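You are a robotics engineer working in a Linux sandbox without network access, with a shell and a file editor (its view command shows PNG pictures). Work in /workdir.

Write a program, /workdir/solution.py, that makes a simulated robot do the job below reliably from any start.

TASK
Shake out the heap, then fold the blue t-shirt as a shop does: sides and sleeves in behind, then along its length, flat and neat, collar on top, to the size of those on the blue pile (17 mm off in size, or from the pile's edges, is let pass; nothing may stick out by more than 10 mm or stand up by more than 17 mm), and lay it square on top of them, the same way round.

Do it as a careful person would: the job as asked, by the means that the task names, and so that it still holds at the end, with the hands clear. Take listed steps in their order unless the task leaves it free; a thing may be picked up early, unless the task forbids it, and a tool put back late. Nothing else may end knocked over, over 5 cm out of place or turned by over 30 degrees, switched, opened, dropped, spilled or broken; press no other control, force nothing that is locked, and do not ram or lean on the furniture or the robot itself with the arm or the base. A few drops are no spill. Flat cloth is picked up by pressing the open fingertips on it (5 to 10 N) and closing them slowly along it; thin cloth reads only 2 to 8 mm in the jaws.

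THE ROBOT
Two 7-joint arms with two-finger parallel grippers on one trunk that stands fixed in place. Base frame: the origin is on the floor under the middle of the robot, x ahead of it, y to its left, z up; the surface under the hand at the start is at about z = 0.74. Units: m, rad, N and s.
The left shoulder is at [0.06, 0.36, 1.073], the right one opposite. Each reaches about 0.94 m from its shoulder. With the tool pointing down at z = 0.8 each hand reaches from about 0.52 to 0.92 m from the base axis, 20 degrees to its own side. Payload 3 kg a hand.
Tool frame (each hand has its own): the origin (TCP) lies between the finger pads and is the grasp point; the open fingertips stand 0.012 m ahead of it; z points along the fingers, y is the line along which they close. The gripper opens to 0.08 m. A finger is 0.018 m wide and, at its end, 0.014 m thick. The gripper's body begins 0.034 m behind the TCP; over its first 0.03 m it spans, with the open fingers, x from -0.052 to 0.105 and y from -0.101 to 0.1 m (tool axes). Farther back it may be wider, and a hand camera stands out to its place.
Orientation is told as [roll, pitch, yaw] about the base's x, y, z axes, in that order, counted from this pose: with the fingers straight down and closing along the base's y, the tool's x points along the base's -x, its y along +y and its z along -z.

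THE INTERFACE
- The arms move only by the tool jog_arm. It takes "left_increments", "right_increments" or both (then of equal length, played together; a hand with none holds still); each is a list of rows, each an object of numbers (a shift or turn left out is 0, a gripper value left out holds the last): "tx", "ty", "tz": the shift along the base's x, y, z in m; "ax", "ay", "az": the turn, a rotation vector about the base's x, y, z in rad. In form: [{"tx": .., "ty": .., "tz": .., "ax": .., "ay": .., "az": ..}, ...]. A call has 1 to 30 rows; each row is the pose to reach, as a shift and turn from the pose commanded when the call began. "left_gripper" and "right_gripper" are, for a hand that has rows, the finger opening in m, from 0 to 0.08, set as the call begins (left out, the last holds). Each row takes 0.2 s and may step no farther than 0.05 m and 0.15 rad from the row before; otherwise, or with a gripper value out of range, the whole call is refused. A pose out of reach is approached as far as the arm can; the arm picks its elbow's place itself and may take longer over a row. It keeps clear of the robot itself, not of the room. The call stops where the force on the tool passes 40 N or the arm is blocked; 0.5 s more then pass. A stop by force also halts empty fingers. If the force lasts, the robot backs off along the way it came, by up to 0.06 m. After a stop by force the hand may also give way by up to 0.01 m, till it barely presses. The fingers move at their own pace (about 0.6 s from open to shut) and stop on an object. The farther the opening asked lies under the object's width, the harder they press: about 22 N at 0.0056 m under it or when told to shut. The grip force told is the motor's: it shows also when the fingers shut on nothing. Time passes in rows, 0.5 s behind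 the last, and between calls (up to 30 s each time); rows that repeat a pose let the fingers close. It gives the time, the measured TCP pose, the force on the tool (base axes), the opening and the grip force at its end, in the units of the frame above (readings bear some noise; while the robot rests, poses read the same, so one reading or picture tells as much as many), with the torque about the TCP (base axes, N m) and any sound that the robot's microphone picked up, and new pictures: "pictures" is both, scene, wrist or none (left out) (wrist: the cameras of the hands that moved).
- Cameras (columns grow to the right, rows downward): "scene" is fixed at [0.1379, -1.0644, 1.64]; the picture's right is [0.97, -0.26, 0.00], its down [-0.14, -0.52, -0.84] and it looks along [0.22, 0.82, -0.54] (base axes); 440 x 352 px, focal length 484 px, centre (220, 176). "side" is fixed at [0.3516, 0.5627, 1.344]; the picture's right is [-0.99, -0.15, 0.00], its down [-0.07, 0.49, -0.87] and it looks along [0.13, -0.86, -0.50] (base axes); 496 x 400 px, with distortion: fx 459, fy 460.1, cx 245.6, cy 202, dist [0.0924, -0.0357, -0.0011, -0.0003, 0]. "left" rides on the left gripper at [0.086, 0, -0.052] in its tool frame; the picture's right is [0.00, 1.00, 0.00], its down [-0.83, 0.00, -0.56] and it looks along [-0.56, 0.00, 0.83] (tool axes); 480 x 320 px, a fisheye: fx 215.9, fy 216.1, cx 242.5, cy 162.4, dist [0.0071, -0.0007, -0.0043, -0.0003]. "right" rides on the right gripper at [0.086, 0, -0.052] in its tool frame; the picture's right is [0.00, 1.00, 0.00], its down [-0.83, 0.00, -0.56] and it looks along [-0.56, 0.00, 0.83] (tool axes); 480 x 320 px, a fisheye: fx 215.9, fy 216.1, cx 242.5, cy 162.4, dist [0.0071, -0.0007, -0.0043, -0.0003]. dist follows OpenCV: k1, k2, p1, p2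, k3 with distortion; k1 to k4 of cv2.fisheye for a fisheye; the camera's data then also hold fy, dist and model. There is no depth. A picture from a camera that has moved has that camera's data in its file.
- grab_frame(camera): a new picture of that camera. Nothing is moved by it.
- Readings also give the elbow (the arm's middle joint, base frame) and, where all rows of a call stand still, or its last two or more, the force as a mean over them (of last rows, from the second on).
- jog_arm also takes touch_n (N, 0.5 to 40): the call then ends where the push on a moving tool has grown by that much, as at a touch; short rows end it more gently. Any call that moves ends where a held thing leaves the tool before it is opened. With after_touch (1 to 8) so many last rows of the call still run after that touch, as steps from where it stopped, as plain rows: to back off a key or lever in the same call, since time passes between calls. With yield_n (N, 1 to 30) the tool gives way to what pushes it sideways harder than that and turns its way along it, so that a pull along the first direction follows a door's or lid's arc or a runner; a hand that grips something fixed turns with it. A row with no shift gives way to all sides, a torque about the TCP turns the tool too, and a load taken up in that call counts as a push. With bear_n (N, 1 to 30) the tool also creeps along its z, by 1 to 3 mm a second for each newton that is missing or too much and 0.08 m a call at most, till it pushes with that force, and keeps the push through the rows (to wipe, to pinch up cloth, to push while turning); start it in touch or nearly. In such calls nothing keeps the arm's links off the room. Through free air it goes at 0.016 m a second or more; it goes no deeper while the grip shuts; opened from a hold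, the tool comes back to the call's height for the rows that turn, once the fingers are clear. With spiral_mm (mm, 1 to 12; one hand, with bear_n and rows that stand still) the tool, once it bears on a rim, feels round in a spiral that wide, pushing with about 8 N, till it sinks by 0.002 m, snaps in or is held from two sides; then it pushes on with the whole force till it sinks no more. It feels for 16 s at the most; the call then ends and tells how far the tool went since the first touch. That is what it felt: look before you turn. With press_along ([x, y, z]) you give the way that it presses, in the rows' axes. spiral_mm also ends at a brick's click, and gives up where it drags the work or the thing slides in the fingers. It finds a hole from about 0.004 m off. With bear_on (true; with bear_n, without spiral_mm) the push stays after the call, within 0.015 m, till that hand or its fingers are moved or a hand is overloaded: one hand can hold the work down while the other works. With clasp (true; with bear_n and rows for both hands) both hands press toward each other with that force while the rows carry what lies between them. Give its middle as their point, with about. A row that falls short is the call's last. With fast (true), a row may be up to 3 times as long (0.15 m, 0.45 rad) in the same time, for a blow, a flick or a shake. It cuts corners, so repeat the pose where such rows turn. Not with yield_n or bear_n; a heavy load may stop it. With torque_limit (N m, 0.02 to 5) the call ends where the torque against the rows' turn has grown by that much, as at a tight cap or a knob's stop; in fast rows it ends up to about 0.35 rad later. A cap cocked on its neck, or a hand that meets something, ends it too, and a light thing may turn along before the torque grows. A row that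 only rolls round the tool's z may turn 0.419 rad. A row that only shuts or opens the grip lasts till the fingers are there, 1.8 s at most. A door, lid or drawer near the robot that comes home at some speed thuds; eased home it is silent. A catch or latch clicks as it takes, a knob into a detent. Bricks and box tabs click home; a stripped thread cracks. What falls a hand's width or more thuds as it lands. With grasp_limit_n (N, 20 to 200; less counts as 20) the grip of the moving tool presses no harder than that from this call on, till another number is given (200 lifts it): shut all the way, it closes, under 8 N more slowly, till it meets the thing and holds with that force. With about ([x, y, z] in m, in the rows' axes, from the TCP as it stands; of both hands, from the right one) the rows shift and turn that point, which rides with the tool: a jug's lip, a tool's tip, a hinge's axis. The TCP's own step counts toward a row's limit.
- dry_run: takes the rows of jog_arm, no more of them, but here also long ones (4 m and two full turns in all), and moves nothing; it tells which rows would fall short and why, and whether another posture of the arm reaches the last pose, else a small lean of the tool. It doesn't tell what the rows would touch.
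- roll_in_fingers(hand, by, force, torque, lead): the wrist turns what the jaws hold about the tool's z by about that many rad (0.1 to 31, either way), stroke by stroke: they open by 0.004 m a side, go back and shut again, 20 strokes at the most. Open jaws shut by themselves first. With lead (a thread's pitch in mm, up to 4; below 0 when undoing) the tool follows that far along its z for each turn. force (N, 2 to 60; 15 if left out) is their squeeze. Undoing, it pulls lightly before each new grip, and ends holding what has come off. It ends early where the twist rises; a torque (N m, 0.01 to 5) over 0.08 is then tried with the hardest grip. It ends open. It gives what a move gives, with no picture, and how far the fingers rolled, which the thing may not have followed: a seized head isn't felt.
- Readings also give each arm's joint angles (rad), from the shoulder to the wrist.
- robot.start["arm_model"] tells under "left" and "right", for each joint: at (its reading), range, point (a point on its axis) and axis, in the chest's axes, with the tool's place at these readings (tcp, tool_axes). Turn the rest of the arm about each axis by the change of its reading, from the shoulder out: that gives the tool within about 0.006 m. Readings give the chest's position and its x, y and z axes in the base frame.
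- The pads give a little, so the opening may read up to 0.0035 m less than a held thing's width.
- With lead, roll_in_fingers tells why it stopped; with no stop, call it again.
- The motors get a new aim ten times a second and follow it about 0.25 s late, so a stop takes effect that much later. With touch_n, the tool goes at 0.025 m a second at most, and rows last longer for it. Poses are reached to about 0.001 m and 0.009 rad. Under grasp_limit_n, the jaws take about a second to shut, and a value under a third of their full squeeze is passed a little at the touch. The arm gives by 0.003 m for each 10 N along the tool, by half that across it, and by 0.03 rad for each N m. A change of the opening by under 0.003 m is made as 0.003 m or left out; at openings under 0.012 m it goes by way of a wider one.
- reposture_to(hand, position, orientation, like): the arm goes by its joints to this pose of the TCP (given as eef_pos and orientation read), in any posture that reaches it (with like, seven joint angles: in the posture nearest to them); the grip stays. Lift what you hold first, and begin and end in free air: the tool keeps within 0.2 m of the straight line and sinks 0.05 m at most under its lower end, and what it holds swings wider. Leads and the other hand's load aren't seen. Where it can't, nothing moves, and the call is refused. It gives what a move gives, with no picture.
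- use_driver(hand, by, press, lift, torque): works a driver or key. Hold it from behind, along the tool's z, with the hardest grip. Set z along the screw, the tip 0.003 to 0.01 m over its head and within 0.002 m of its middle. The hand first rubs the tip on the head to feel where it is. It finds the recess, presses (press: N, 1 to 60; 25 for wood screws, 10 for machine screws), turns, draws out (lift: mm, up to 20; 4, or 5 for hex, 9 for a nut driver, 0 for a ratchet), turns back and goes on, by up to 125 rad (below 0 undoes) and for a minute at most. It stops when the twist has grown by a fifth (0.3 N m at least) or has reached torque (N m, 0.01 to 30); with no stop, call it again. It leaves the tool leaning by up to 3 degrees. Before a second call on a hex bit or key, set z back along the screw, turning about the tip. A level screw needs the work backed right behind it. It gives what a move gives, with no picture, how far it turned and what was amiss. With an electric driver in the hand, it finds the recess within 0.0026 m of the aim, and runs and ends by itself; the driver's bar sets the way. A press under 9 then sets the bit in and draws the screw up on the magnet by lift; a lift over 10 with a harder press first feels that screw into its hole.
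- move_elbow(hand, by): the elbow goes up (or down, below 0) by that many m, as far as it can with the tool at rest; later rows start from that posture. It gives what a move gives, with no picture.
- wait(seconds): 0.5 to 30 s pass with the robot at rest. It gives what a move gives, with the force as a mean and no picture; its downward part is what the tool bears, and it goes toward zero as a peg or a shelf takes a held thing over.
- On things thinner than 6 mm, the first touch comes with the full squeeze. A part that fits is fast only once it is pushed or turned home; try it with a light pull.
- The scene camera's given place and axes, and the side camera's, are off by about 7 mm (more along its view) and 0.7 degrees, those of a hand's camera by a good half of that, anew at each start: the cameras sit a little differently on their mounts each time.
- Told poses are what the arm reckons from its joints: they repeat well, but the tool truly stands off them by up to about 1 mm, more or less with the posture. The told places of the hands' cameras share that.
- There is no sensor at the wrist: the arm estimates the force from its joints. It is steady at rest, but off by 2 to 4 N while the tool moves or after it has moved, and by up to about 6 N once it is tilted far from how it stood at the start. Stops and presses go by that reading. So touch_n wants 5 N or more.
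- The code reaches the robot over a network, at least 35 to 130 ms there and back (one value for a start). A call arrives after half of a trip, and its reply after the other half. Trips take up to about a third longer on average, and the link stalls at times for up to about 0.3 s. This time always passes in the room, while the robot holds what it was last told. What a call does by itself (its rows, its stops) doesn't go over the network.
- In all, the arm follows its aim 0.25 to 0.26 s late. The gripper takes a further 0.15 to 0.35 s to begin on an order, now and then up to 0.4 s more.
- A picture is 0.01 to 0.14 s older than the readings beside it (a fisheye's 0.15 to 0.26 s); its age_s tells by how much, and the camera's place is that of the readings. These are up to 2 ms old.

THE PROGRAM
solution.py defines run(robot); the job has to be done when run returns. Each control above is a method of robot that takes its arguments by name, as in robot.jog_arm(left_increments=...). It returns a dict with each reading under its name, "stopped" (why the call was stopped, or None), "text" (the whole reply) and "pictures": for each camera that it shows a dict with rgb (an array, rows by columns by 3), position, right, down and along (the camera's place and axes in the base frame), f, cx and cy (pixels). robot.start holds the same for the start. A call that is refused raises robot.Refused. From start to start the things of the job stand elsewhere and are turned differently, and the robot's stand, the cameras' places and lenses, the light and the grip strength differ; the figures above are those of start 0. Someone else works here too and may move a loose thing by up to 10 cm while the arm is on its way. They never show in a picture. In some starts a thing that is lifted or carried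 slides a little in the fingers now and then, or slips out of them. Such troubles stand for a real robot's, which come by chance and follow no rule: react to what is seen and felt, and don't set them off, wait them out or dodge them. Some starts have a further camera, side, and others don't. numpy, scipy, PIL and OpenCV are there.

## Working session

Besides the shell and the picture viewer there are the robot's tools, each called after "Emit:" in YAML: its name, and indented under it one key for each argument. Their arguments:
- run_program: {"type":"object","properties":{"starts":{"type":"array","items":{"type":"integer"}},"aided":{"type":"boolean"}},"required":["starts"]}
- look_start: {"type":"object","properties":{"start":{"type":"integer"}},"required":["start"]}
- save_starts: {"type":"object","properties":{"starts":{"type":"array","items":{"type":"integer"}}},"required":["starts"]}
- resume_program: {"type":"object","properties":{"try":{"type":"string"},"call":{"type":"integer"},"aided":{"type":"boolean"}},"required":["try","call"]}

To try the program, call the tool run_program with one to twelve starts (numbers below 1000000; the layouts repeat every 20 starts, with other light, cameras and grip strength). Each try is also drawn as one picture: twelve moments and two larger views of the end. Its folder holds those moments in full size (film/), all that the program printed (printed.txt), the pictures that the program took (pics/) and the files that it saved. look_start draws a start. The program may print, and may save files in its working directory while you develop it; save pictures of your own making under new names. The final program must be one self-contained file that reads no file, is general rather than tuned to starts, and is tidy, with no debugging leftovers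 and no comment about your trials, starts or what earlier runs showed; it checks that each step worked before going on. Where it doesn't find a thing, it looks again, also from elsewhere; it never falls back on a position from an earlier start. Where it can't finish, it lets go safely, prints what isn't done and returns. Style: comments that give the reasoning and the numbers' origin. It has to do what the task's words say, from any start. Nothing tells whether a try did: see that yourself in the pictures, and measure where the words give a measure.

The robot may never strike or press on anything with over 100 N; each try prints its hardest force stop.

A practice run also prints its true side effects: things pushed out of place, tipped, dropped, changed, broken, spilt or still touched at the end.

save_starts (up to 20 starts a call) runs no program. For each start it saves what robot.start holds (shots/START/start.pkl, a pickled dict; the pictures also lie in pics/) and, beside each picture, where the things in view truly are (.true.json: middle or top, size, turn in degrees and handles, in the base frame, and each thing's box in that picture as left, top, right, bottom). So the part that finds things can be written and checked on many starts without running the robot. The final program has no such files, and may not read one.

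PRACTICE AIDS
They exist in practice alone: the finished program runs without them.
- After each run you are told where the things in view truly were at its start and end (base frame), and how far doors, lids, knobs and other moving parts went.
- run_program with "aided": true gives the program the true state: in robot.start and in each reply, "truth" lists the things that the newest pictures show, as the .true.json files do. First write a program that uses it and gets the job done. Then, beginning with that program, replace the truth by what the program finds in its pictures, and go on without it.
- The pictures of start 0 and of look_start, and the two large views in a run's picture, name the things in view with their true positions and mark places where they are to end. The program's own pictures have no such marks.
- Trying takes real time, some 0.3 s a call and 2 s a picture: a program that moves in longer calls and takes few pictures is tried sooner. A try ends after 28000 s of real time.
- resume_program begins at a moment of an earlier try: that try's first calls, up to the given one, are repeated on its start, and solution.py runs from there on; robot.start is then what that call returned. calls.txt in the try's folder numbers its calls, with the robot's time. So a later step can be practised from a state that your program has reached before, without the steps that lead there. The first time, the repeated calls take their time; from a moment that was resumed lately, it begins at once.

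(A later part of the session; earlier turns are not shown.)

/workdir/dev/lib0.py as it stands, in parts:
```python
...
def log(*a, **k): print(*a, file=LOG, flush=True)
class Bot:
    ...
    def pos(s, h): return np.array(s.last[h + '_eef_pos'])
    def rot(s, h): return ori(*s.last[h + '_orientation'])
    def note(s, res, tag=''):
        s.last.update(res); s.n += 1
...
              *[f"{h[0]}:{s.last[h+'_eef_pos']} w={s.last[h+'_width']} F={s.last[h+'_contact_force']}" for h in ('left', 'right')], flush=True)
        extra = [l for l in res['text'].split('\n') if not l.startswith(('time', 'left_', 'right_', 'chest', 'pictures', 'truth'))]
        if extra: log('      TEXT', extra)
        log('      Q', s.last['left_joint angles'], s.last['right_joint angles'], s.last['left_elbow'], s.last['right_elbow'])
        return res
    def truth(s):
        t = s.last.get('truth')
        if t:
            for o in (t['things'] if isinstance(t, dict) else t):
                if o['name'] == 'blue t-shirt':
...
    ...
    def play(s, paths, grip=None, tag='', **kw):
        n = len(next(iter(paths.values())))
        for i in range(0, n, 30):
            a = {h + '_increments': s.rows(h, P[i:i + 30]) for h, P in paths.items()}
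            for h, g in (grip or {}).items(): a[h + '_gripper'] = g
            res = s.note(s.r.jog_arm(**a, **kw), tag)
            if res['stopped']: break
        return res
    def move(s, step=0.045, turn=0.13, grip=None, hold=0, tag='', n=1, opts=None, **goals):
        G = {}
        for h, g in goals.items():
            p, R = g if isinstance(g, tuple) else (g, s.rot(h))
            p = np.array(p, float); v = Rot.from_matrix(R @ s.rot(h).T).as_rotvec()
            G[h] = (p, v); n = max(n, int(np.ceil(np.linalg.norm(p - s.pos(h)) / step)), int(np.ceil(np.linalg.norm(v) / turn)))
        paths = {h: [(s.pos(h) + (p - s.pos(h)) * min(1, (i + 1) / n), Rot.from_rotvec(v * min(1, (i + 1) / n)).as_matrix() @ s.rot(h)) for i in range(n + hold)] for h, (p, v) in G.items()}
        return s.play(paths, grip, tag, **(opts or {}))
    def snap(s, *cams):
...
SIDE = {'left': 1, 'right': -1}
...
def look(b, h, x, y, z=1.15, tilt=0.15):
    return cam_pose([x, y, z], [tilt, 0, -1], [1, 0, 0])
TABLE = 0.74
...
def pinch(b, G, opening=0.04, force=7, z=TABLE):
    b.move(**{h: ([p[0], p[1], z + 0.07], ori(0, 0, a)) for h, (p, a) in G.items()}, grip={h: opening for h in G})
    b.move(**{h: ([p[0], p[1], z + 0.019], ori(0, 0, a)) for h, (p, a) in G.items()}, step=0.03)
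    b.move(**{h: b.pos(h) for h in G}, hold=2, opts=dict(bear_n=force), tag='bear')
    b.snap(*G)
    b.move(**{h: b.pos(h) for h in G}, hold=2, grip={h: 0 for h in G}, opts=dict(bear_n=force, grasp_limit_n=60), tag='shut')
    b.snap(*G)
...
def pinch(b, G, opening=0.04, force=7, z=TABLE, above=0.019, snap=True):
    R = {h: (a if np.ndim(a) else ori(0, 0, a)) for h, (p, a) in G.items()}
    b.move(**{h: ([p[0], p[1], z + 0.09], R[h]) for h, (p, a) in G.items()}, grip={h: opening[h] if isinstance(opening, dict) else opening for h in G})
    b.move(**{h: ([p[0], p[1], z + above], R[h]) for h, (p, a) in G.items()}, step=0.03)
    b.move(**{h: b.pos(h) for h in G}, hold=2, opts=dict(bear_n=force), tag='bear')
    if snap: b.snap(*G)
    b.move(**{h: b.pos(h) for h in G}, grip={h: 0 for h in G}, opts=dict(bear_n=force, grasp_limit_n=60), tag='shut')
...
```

```bash
cd /workdir; ls runs/008*/pics/*.png | xargs -n1 basename | tr '\n' ' '; grep -v "TRUTH\|^left_\|^right_\|^chest\|^truth" runs/008*/log.txt | cut -c1-330 | head -24; grep "TEXT\|length\|shut" runs/008*/log.txt | cut -c1-300;  grep TRUTH runs/008*/log.txt | uniq | sed 's/.*top_z/top_z/' | tail -4
```

```text
134_left.png 141_left.png 142_right.png 147_left.png 148_side.png 153_left.png 154_right.png 158_left.png 159_right.png 160_side.png 165_left.png 166_side.png [1] snap ('left',) t=147.3 real=2
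right hand would fall short: row 3, 4, 5, 6, 7, 8, 9, 10, 11, 12, 13, 14, 15 (row 3: joint 1, 2 at its end (1 is at the shoulder); short by 0.008 m and 0.0 rad; no clear posture reaches the last pose from here; it does with the tool turned by [0.367, -0.367, 0.0] rad about the base axes)
taken
[2] fold t=149.4 real=14 stop=None l:[0.4458, -0.0919, 0.7967] w=0.0032 F=[0.7, 0.6, -2.2] r:[0.7538, -0.0725, 0.762] w=0.002 F=[-0.2, 0.7, -1.0]
      TEXT ['right hand out of reach, approached as far as the arm can: row 3 (row 3: joint 1, 2 at its end (1 is at the shoulder); short by 0.008 m and 0.0 rad)', "left joints allow a turn about the tool's z of: [5.061, -1.745]", "right joints allow a turn about the tool's z of: [1.222, -4.363]", 'stops so far: 1, the hardest a
      Q [1.072, 0.586, -0.201, 2.037, 0.223, 0.536, 0.716] [2.855, -1.723, -1.621, 1.122, -1.684, 1.463, 0.845] [0.1899, 0.1551, 1.2919] [0.382, -0.369, 1.021]
[3]  t=150.2 real=19 stop=None l:[0.4458, -0.0919, 0.7967] w=0.0032 F=[0.7, 0.6, -2.2] r:[0.7538, -0.0724, 0.7621] w=0.002 F=[-0.1, 0.7, -1.0]
      TEXT ['right hand out of reach, approached as far as the arm can: row 1', 'stops so far: 1, the hardest at 40 N']
      Q [1.072, 0.586, -0.199, 2.037, 0.223, 0.536, 0.716] [2.855, -1.723, -1.621, 1.122, -1.684, 1.463, 0.845] [0.1899, 0.1551, 1.2919] [0.382, -0.369, 1.021]
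[4]  t=151.0 real=24 stop=None l:[0.4449, -0.0726, 0.8053] w=0.0032 F=[0.3, -2.5, -1.0] r:[0.7534, -0.0711, 0.7631] w=0.002 F=[0.0, 1.8, -2.6]
      TEXT ['right hand out of reach, approached as far as the arm can: row 1 (row 1: joint 1, 2 at its end (1 is at the shoulder); short by 0.009 m and 0.0 rad)', "left joints allow a turn about the tool's z of: [5.061, -1.92]", "right joints allow a turn about the tool's z of: [1.222, -4.363]", 'stops so far: 1, the hardest at
      Q [1.059, 0.534, -0.206, 2.1, 0.22, 0.52, 0.695] [2.857, -1.721, -1.621, 1.122, -1.684, 1.463, 0.848] [0.187, 0.1669, 1.3039] [0.3821, -0.368, 1.0218]
[5]  t=151.7 real=29 stop=None l:[0.4454, -0.0498, 0.8014] w=0.0032 F=[0.4, -1.5, -1.6] r:[0.7534, -0.0714, 0.763] w=0.002 F=[-0.6, 2.6, -1.7]
      TEXT ['right hand out of reach, approached as far as the arm can: row 1 (row 1: joint 1, 2 at its end (1 is at the shoulder); short by 0.012 m and 0.0 rad)', "left joints allow a turn about the tool's z of: [5.061, -1.92]", "right joints allow a turn about the tool's z of: [1.222, -4.363]", 'stops so far: 1, the hardest at
      Q [1.035, 0.511, -0.204, 2.161, 0.225, 0.485, 0.66] [2.855, -1.721, -1.621, 1.124, -1.682, 1.463, 0.848] [0.1889, 0.1749, 1.3091] [0.3821, -0.369, 1.0219]
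[7] snap ('left', 'right') t=151.7 real=32
[8]  t=153.0 real=38 stop=None l:[0.4456, -0.0497, 0.8014] w=0.0203 F=[1.1, -0.8, -1.3] r:[0.7533, -0.0713, 0.763] w=0.02 F=[-0.5, 2.7, -1.7]
      TEXT ["left joints allow a turn about the tool's z of: [5.061, -1.92]", "right joints allow a turn about the tool's z of: [1.222, -4.363]", 'stops so far: 1, the hardest at 40 N']
      Q [1.037, 0.511, -0.206, 2.159, 0.223, 0.487, 0.663] [2.857, -1.721, -1.621, 1.124, -1.682, 1.464, 0.848] [0.1889, 0.1749, 1.3091] [0.3821, -0.369, 1.0219]
[9]  t=153.8 real=41 stop=None l:[0.445, -0.039, 0.8026] w=0.0203 F=[0.3, -1.6, -0.3] r:[0.7533, -0.0714, 0.763] w=0.02 F=[-0.6, 2.6, -1.7]
      TEXT ['right hand out of reach, approached as far as the arm can: row 1 (row 1: joint 1, 2 at its end (1 is at the shoulder); short by 0.01 m and 0.0 rad)', "left joints allow a turn about the tool's z of: [5.061, -1.92]", "right joints allow a turn about the tool's z of: [1.222, -4.363]", 'stops so far: 1, the hardest at 
      Q [1.026, 0.492, -0.206, 2.19, 0.223, 0.471, 0.648] [2.855, -1.721, -1.621, 1.124, -1.682, 1.464, 0.848] [0.1888, 0.18, 1.313] [0.3821, -0.369, 1.0219]
[10]  t=154.7 real=45 stop=None l:[0.4451, -0.0388, 0.8826] w=0.0203 F=[-0.1, -0.1, -2.0] r:[0.7535, -0.0711, 0.8424] w=0.02 F=[1.0, 0.4, -2.5]
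      TEXT ["left joints allow a turn about the tool's z of: [5.061, -1.92]", "right joints allow a turn about the tool's z of: [1.222, -4.363]", 'stops so far: 1, the hardest at 40 N']
      TEXT ['right hand out of reach, approached as far as the arm can: row 3 (row 3: joint 1, 2 at its end (1 is at the shoulder); short by 0.008 m and 0.0 rad)', "left joints allow a turn about the tool's z of: [5.061, -1.745]", "right joints allow a turn about the tool's z of: [1.222, -4.363]", '
      TEXT ['right hand out of reach, approached as far as the arm can: row 1', 'stops so far: 1, the hardest at 40 N']
      TEXT ['right hand out of reach, approached as far as the arm can: row 1 (row 1: joint 1, 2 at its end (1 is at the shoulder); short by 0.009 m and 0.0 rad)', "left joints allow a turn about the tool's z of: [5.061, -1.92]", "right joints allow a turn about the tool's z of: [1.222, -4.363]", 's
      TEXT ['right hand out of reach, approached as far as the arm can: row 1 (row 1: joint 1, 2 at its end (1 is at the shoulder); short by 0.012 m and 0.0 rad)', "left joints allow a turn about the tool's z of: [5.061, -1.92]", "right joints allow a turn about the tool's z of: [1.222, -4.363]", 's
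      TEXT ["left joints allow a turn about the tool's z of: [5.061, -1.92]", "right joints allow a turn about the tool's z of: [1.222, -4.363]", 'stops so far: 1, the hardest at 40 N']
      TEXT ['right hand out of reach, approached as far as the arm can: row 1 (row 1: joint 1, 2 at its end (1 is at the shoulder); short by 0.01 m and 0.0 rad)', "left joints allow a turn about the tool's z of: [5.061, -1.92]", "right joints allow a turn about the tool's z of: [1.222, -4.363]", 'st
      TEXT ["left joints allow a turn about the tool's z of: [5.061, -1.92]", "right joints allow a turn about the tool's z of: [1.222, -4.363]", 'stops so far: 1, the hardest at 40 N']
      TEXT ["left joints allow a turn about the tool's z of: [4.014, -1.745]", "right joints allow a turn about the tool's z of: [1.745, -4.712]", 'stops so far: 1, the hardest at 40 N']
      TEXT ['right hand out of reach, approached as far as the arm can: row 12 (row 12: joint 1 at its end (1 is at the shoulder); short by 0.02 m and 0.07 rad)', "left joints allow a turn about the tool's z of: [2.793, -3.491]", "right joints allow a turn about the tool's z of: [2.443, -3.142]", 's
      TEXT ['right hand out of reach, approached as far as the arm can: row 1 (row 1: joint 1 at its end (1 is at the shoulder); short by 0.023 m and 0.052 rad)', "left joints allow a turn about the tool's z of: [2.793, -3.491]", "right joints allow a turn about the tool's z of: [2.443, -3.142]", 's
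      TEXT ["left joints allow a turn about the tool's z of: [2.793, -3.491]", "right joints allow a turn about the tool's z of: [2.443, -3.142]", 'stops so far: 1, the hardest at 40 N']
[19] shut t=165.1 real=59 stop=None l:[0.7508, 0.1363, 0.8163] w=0.0 F=[-0.4, -0.5, 0.3] r:[0.7275, -0.0338, 0.8347] w=0.0 F=[-2.9, 0.9, -1.1]
      TEXT ["left joints allow a turn about the tool's z of: [2.793, -3.491]", "right joints allow a turn about the tool's z of: [2.443, -3.142]", 'stops so far: 1, the hardest at 40 N']
[20] length t=170.4 real=64 stop=None l:[0.4054, 0.1468, 0.7763] w=0.0 F=[-0.5, -0.8, -1.3] r:[0.3821, -0.0229, 0.7762] w=0.0 F=[0.0, 1.3, -0.9]
      TEXT ["left joints allow a turn about the tool's z of: [3.491, -2.967]", "right joints allow a turn about the tool's z of: [1.745, -3.84]", 'stops so far: 1, the hardest at 40 N']
      TEXT ["left joints allow a turn about the tool's z of: [3.491, -2.967]", "right joints allow a turn about the tool's z of: [1.745, -3.84]", 'stops so far: 1, the hardest at 40 N']
      TEXT ["left joints allow a turn about the tool's z of: [3.665, -3.316]", "right joints allow a turn about the tool's z of: [1.571, -4.014]", 'stops so far: 1, the hardest at 40 N']
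      TEXT ["left joints allow a turn about the tool's z of: [2.793, -2.793]", "right joints allow a turn about the tool's z of: [1.571, -4.014]", 'stops so far: 1, the hardest at 40 N']
      TEXT ["left joints allow a turn about the tool's z of: [4.189, -1.745]", "right joints allow a turn about the tool's z of: [1.745, -4.712]", 'stops so far: 1, the hardest at 40 N']
top_z': 0.77, 'own_corners': [[0.769, -0.076, 0.752], [0.776, 0.12, 0.752], [0.418, 0.042, 0.756], [0.426, -0.127, 0.741]], 'lies_open': 0.71, 'neck': [0.36, 0.105, 0.743]}
top_z': 0.8, 'own_corners': [[0.768, -0.072, 0.761], [0.776, 0.12, 0.752], [0.418, 0.042, 0.756], [0.433, -0.065, 0.786]], 'lies_open': 0.66, 'neck': [0.36, 0.105, 0.743]}
top_z': 0.776, 'own_corners': [[0.769, -0.088, 0.748], [0.776, 0.12, 0.752], [0.418, 0.042, 0.756], [0.456, -0.054, 0.773]], 'lies_open': 0.67, 'neck': [0.36, 0.105, 0.743]}
```

```bash
cd /workdir; awk '$2>109 && $2<112' runs/007_start0/calls.txt; python3 - <<'EOF'
s=open('dev/lib0.py').read()
s=s.replace("'pictures', 'truth'))]","'pictures', 'truth', 'left joints', 'right joints', 'stops so'))]")
s+='''
def reset(b, h):
    p = b.pos(h); az = np.arctan2(p[1] - 0.36 * SIDE[h], p[0] - 0.06) * -SIDE[h]
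    q = list(b.last[h + '_joint angles'])
    yaw = b.last[h + '_orientation'][2] * -SIDE[h]
    like = [float(az), 0.1, 0.0, 1.7, 0.0, 1.6, float(az - yaw)]
    try: b.note(b.r.reposture_to(hand=h, position=b.last[h + '_eef_pos'], orientation=b.last[h + '_orientation'], like=like), 'reset')
    except b.r.Refused as e: log('REFUSED', e)
def view(b, x=0.5, y=0.07, z=1.22):
    b.move(left=look(b, 'left', x, y + 0.15, z), right=look(b, 'right', x, y - 0.15, z), grip={'left': 0.08, 'right': 0.08}, step=0.1, turn=0.3, opts=dict(fast=True))
    reset(b, 'left'); reset(b, 'right')
    b.snap('left', 'right', 'side'); return b.truth()
def arc(b, ends, rise, n=16):
    P = {}
    for h, end in ends.items():
        p = b.pos(h); end = np.array(end)
        P[h] = [(p + (end - p) * (1 - np.cos(t)) / 2 + [0, 0, rise * np.linalg.norm(end - p) / 2 * np.sin(t)], b.rot(h)) for t in np.linspace(0, np.pi, n)[1:]]
    b.play(P, tag='arc')
def sweep(b, d, w=0.02):
    b.move(**{h: b.pos(h) for h in SIDE}, grip={h: w for h in SIDE})
    b.snap('left', 'right')
    b.move(**{h: b.pos(h) + d for h in SIDE}, step=0.012)
    b.snap('left', 'right')
    b.move(**{h: b.pos(h) + [0, 0, 0.08] for h in SIDE})
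'''
open('dev/lib0.py','w').write(s)
EOF
cat > dev/e7.py <<'EOF'
def run(robot):
    b = Bot(robot); H = np.pi / 2
    o = view(b)
    O = np.array([0.769, 0.071]); v = np.array([-0.9985, 0.055]); u = np.array([0.055, 0.9985])
    at = lambda a, c, z: np.r_[O + a * u + c * v, TABLE + z]
    pinch(b, {'left': (at(0.148, 0.016, 0), -0.05), 'right': ([0.455, 0.282], 0.15)}, 0.03, snap=False)
    arc(b, {'left': at(0.047, 0.016, 0.022), 'right': at(-0.003, 0.303, 0.024)}, 0.6)
    sweep(b, np.r_[-0.05 * u, 0])
    o = view(b)
    A = np.array(o['own_corners'][0][:2]); N = np.array(o['neck'][:2]); D = np.array(o['own_corners'][3][:2])
    a = np.arctan2(*(N - A)[::-1]) + np.arctan2(0.157, 0.42); v = np.array([np.cos(a), np.sin(a)]); u = np.array([v[1], -v[0]]); O = A + 0.157 * u
    log('frame', O, v, u)
    pinch(b, {'right': (at(-0.148, 0.016, 0), 0.05), 'left': (D + [0.035, 0.017], -0.25)}, 0.03, snap=False)
    arc(b, {'right': at(-0.047, 0.016, 0.022), 'left': at(0.003, 0.303, 0.028)}, 0.6)
    sweep(b, np.r_[0.05 * u, 0])
    o = view(b)
    N = np.array(o['neck'][:2]); O = N - 0.42 * v
    pinch(b, {'left': (at(0.072, 0.402, 0), -H), 'right': (at(-0.072, 0.402, 0), H)}, 0.036)
    arc(b, {'left': at(0.072, 0.012, 0.034), 'right': at(-0.072, 0.012, 0.034)}, 0.6, 24)
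    sweep(b, np.r_[-0.05 * v, 0])
    o = view(b, x=0.6)
EOF
cat dev/lib0.py dev/e7.py > solution.py
```

```text
81 110.8 s jog_arm
82 110.9 s grab_frame
83 110.9 s grab_frame
```

```bash
cd /workdir; ls; ls dev runs; cat dev/lib0.py; cat dev/e7.py
```

```text
dev
pics
runs
shots
solution.py
start0
view
dev:
e1.py
e2.py
e3.py
e4.py
e5.py
e6.py
e7.py
kin.py
lib0.py
mont.py
vis.py

runs:
002_start3
003_start0
004_start0
004_start1
004_start3
004_start5
005_start0
006_start0
007_start0
008_start0
import time, json, pickle
import numpy as np, cv2
from scipy.spatial.transform import Rotation as Rot

R0 = np.diag([-1.0, 1.0, -1.0])
def ori(roll=0, pitch=0, yaw=0):
    return Rot.from_euler('xyz', [roll, pitch, yaw]).as_matrix() @ R0
def frame(z, x):
    z = np.array(z, float); z /= np.linalg.norm(z)
    x = np.array(x, float); x = x - z * (x @ z); x /= np.linalg.norm(x)
    return np.column_stack([x, np.cross(z, x), z])
CAM_P = np.array([0.086, 0, -0.052]); CAM_A = np.array([-0.5615, 0, 0.8274]); CAM_D = np.array([-0.8274, 0, -0.5615])
def cam_pose(pos, along, down):
    a = np.array(along, float); a /= np.linalg.norm(a)
    d = np.array(down, float); d = d - a * (d @ a); d /= np.linalg.norm(d)
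    W = np.column_stack([np.cross(d, a), d, a]); T = np.column_stack([np.cross(CAM_D, CAM_A), CAM_D, CAM_A])
    R = W @ T.T
    R = Rot.from_matrix(R).as_matrix()
    return np.array(pos) - R @ CAM_P, R

LOG = open('log.txt', 'w')
def log(*a, **k): print(*a, file=LOG, flush=True)
class Bot:
    def __init__(s, robot):
        s.r = robot; s.last = dict(robot.start); s.t0 = time.time(); s.n = 0; s.k = 0
    def pos(s, h): return np.array(s.last[h + '_eef_pos'])
    def rot(s, h): return ori(*s.last[h + '_orientation'])
    def note(s, res, tag=''):
        s.last.update(res); s.n += 1
        log(f"[{s.n}] {tag} t={res.get('time')} real={time.time()-s.t0:.0f} stop={res.get('stopped')}",
              *[f"{h[0]}:{s.last[h+'_eef_pos']} w={s.last[h+'_width']} F={s.last[h+'_contact_force']}" for h in ('left', 'right')], flush=True)
        extra = [l for l in res['text'].split('\n') if not l.startswith(('time', 'left_', 'right_', 'chest', 'pictures', 'truth', 'left joints', 'right joints', 'stops so'))]
        if extra: log('      TEXT', extra)
        log('      Q', s.last['left_joint angles'], s.last['right_joint angles'], s.last['left_elbow'], s.last['right_elbow'])
        return res
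    def truth(s):
        t = s.last.get('truth')
        if t:
            for o in (t['things'] if isinstance(t, dict) else t):
                if o['name'] == 'blue t-shirt':
                    log('   TRUTH', {k: v for k, v in o.items() if k not in ('name', 'box')}); return o
    def rows(s, h, poses):
        p0, r0 = s.pos(h), s.rot(h); out = []
        for p, R in poses:
            d = p - p0; v = Rot.from_matrix(R @ r0.T).as_rotvec()
            out.append(dict(zip(('tx', 'ty', 'tz', 'ax', 'ay', 'az'), map(float, [*d, *v]))))
        return out
    def play(s, paths, grip=None, tag='', **kw):
        n = len(next(iter(paths.values())))
        for i in range(0, n, 30):
            a = {h + '_increments': s.rows(h, P[i:i + 30]) for h, P in paths.items()}
            for h, g in (grip or {}).items(): a[h + '_gripper'] = g
            res = s.note(s.r.jog_arm(**a, **kw), tag)
            if res['stopped']: break
        return res
    def move(s, step=0.045, turn=0.13, grip=None, hold=0, tag='', n=1, opts=None, **goals):
        G = {}
        for h, g in goals.items():
            p, R = g if isinstance(g, tuple) else (g, s.rot(h))
            p = np.array(p, float); v = Rot.from_matrix(R @ s.rot(h).T).as_rotvec()
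            G[h] = (p, v); n = max(n, int(np.ceil(np.linalg.norm(p - s.pos(h)) / step)), int(np.ceil(np.linalg.norm(v) / turn)))
        paths = {h: [(s.pos(h) + (p - s.pos(h)) * min(1, (i + 1) / n), Rot.from_rotvec(v * min(1, (i + 1) / n)).as_matrix() @ s.rot(h)) for i in range(n + hold)] for h, (p, v) in G.items()}
        return s.play(paths, grip, tag, **(opts or {}))
    def snap(s, *cams):
        out = {}
        for c in cams:
            res = s.r.grab_frame(camera=c); s.last.update(res); s.n += 1
            out[c] = res['pictures'][c]
        log(f'[{s.n}] snap', cams, f"t={s.last['time']} real={time.time()-s.t0:.0f}")
        s.truth()
        return out

SIDE = {'left': 1, 'right': -1}
def level(h, cam_up=False):
    return frame([0, -SIDE[h], 0], [0, 0, 1 if cam_up else -1])
def shake(b, hands, amp=(0, 0, -0.08), n=3):
    P = {h: [(b.pos(h) + np.array(amp), b.rot(h)), (b.pos(h), b.rot(h))] * n + [(b.pos(h), b.rot(h))] for h in hands}
    b.play(P, fast=True, tag='shake')
def look(b, h, x, y, z=1.15, tilt=0.15):
    return cam_pose([x, y, z], [tilt, 0, -1], [1, 0, 0])
TABLE = 0.74
def yaw_for(h, d, lo=None):
    """hand yaw whose closing line lies along d"""
    a = np.arctan2(d[1], d[0]) - np.pi / 2
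    mid = -0.6 * SIDE[h] if lo is None else lo
    return (a - mid + np.pi / 2) % np.pi - np.pi / 2 + mid
def pinch(b, G, opening=0.04, force=7, z=TABLE):
    b.move(**{h: ([p[0], p[1], z + 0.07], ori(0, 0, a)) for h, (p, a) in G.items()}, grip={h: opening for h in G})
    b.move(**{h: ([p[0], p[1], z + 0.019], ori(0, 0, a)) for h, (p, a) in G.items()}, step=0.03)
    b.move(**{h: b.pos(h) for h in G}, hold=2, opts=dict(bear_n=force), tag='bear')
    b.snap(*G)
    b.move(**{h: b.pos(h) for h in G}, hold=2, grip={h: 0 for h in G}, opts=dict(bear_n=force, grasp_limit_n=60), tag='shut')
    b.snap(*G)
def unit(v): v = np.array(v, float); return v / np.linalg.norm(v)
def pinch(b, G, opening=0.04, force=7, z=TABLE, above=0.019, snap=True):
    R = {h: (a if np.ndim(a) else ori(0, 0, a)) for h, (p, a) in G.items()}
    b.move(**{h: ([p[0], p[1], z + 0.09], R[h]) for h, (p, a) in G.items()}, grip={h: opening[h] if isinstance(opening, dict) else opening for h in G})
    b.move(**{h: ([p[0], p[1], z + above], R[h]) for h, (p, a) in G.items()}, step=0.03)
    b.move(**{h: b.pos(h) for h in G}, hold=2, opts=dict(bear_n=force), tag='bear')
    if snap: b.snap(*G)
    b.move(**{h: b.pos(h) for h in G}, grip={h: 0 for h in G}, opts=dict(bear_n=force, grasp_limit_n=60), tag='shut')
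def release(b, hands, w=0.03, up=0.08):
    b.move(**{h: b.pos(h) for h in hands}, grip={h: w for h in hands})
    b.move(**{h: b.pos(h) + [0, 0, up] for h in hands}, step=0.03)
def view(b, x=0.5, y=0.07, z=1.2):
    b.move(left=look(b, 'left', x, y, z), right=([0.5, -0.3, 1.0], ori()), grip={'left': 0.08})
    b.snap('left', 'side'); return b.truth()

def reset(b, h):
    p = b.pos(h); az = np.arctan2(p[1] - 0.36 * SIDE[h], p[0] - 0.06) * -SIDE[h]
    q = list(b.last[h + '_joint angles'])
    yaw = b.last[h + '_orientation'][2] * -SIDE[h]
    like = [float(az), 0.1, 0.0, 1.7, 0.0, 1.6, float(az - yaw)]
    try: b.note(b.r.reposture_to(hand=h, position=b.last[h + '_eef_pos'], orientation=b.last[h + '_orientation'], like=like), 'reset')
    except b.r.Refused as e: log('REFUSED', e)
def view(b, x=0.5, y=0.07, z=1.22):
    b.move(left=look(b, 'left', x, y + 0.15, z), right=look(b, 'right', x, y - 0.15, z), grip={'left': 0.08, 'right': 0.08}, step=0.1, turn=0.3, opts=dict(fast=True))
    reset(b, 'left'); reset(b, 'right')
    b.snap('left', 'right', 'side'); return b.truth()
def arc(b, ends, rise, n=16):
    P = {}
    for h, end in ends.items():
        p = b.pos(h); end = np.array(end)
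        P[h] = [(p + (end - p) * (1 - np.cos(t)) / 2 + [0, 0, rise * np.linalg.norm(end - p) / 2 * np.sin(t)], b.rot(h)) for t in np.linspace(0, np.pi, n)[1:]]
    b.play(P, tag='arc')
def sweep(b, d, w=0.02):
    b.move(**{h: b.pos(h) for h in SIDE}, grip={h: w for h in SIDE})
    b.snap('left', 'right')
    b.move(**{h: b.pos(h) + d for h in SIDE}, step=0.012)
    b.snap('left', 'right')
    b.move(**{h: b.pos(h) + [0, 0, 0.08] for h in SIDE})
def run(robot):
    b = Bot(robot); H = np.pi / 2
    o = view(b)
    O = np.array([0.769, 0.071]); v = np.array([-0.9985, 0.055]); u = np.array([0.055, 0.9985])
    at = lambda a, c, z: np.r_[O + a * u + c * v, TABLE + z]
    pinch(b, {'left': (at(0.148, 0.016, 0), -0.05), 'right': ([0.455, 0.282], 0.15)}, 0.03, snap=False)
    arc(b, {'left': at(0.047, 0.016, 0.022), 'right': at(-0.003, 0.303, 0.024)}, 0.6)
    sweep(b, np.r_[-0.05 * u, 0])
    o = view(b)
    A = np.array(o['own_corners'][0][:2]); N = np.array(o['neck'][:2]); D = np.array(o['own_corners'][3][:2])
    a = np.arctan2(*(N - A)[::-1]) + np.arctan2(0.157, 0.42); v = np.array([np.cos(a), np.sin(a)]); u = np.array([v[1], -v[0]]); O = A + 0.157 * u
    log('frame', O, v, u)
    pinch(b, {'right': (at(-0.148, 0.016, 0), 0.05), 'left': (D + [0.035, 0.017], -0.25)}, 0.03, snap=False)
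    arc(b, {'right': at(-0.047, 0.016, 0.022), 'left': at(0.003, 0.303, 0.028)}, 0.6)
    sweep(b, np.r_[0.05 * u, 0])
    o = view(b)
    N = np.array(o['neck'][:2]); O = N - 0.42 * v
    pinch(b, {'left': (at(0.072, 0.402, 0), -H), 'right': (at(-0.072, 0.402, 0), H)}, 0.036)
    arc(b, {'left': at(0.072, 0.012, 0.034), 'right': at(-0.072, 0.012, 0.034)}, 0.6, 24)
    sweep(b, np.r_[-0.05 * v, 0])
    o = view(b, x=0.6)
```

Emit:
resume_program:
  try: "007_start0"
  call: 83
  aided: true

```text
start 0: the program ran to its end; ended at 185 s after 62 calls; force stops 0; side effects: none; picture: runs/009_start0/film.png
truly, at the start (base frame, m): blue t-shirt middle [0.42, -0.087, 0.774], its own corners (two of the hem, then the upper outer ends) [[0.409, -0.12, 0.741], [0.398, -0.063, 0.742], [0.411, 0.026, 0.741], [0.463, -0.14, 0.741]], the middle of its top edge [0.415, -0.062, 0.797], 18% lying open; folded blue t-shirt middle [0.438, -0.314, 0.771], turned -75.0 degrees; icing bottle middle [0.548, -0.59, 0.791], turned -90.0 degrees; icing bottle middle [0.468, -0.59, 0.791], turned -90.0 degrees; folded blue t-shirt middle [0.448, -0.302, 0.75], turned -77.0 degrees; icing bottle middle [0.388, -0.59, 0.791], turned -90.0 degrees; grass nozzle middle [0.498, -0.66, 0.756], turned -90.0 degrees; star nozzle middle [0.438, -0.66, 0.759], turned -90.0 degrees; washing basket middle [0.773, -0.37, 0.777], turned -90.0 degrees; round nozzle middle [0.378, -0.66, 0.758], turned -90.0 degrees
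truly, at the end (base frame, m): blue t-shirt middle [0.666, 0.035, 0.752], its own corners (two of the hem, then the upper outer ends) [[0.758, -0.111, 0.751], [0.75, 0.073, 0.754], [0.675, 0.047, 0.745], [0.609, -0.031, 0.77]], the middle of its top edge [0.766, 0.074, 0.771], 34% lying open
```

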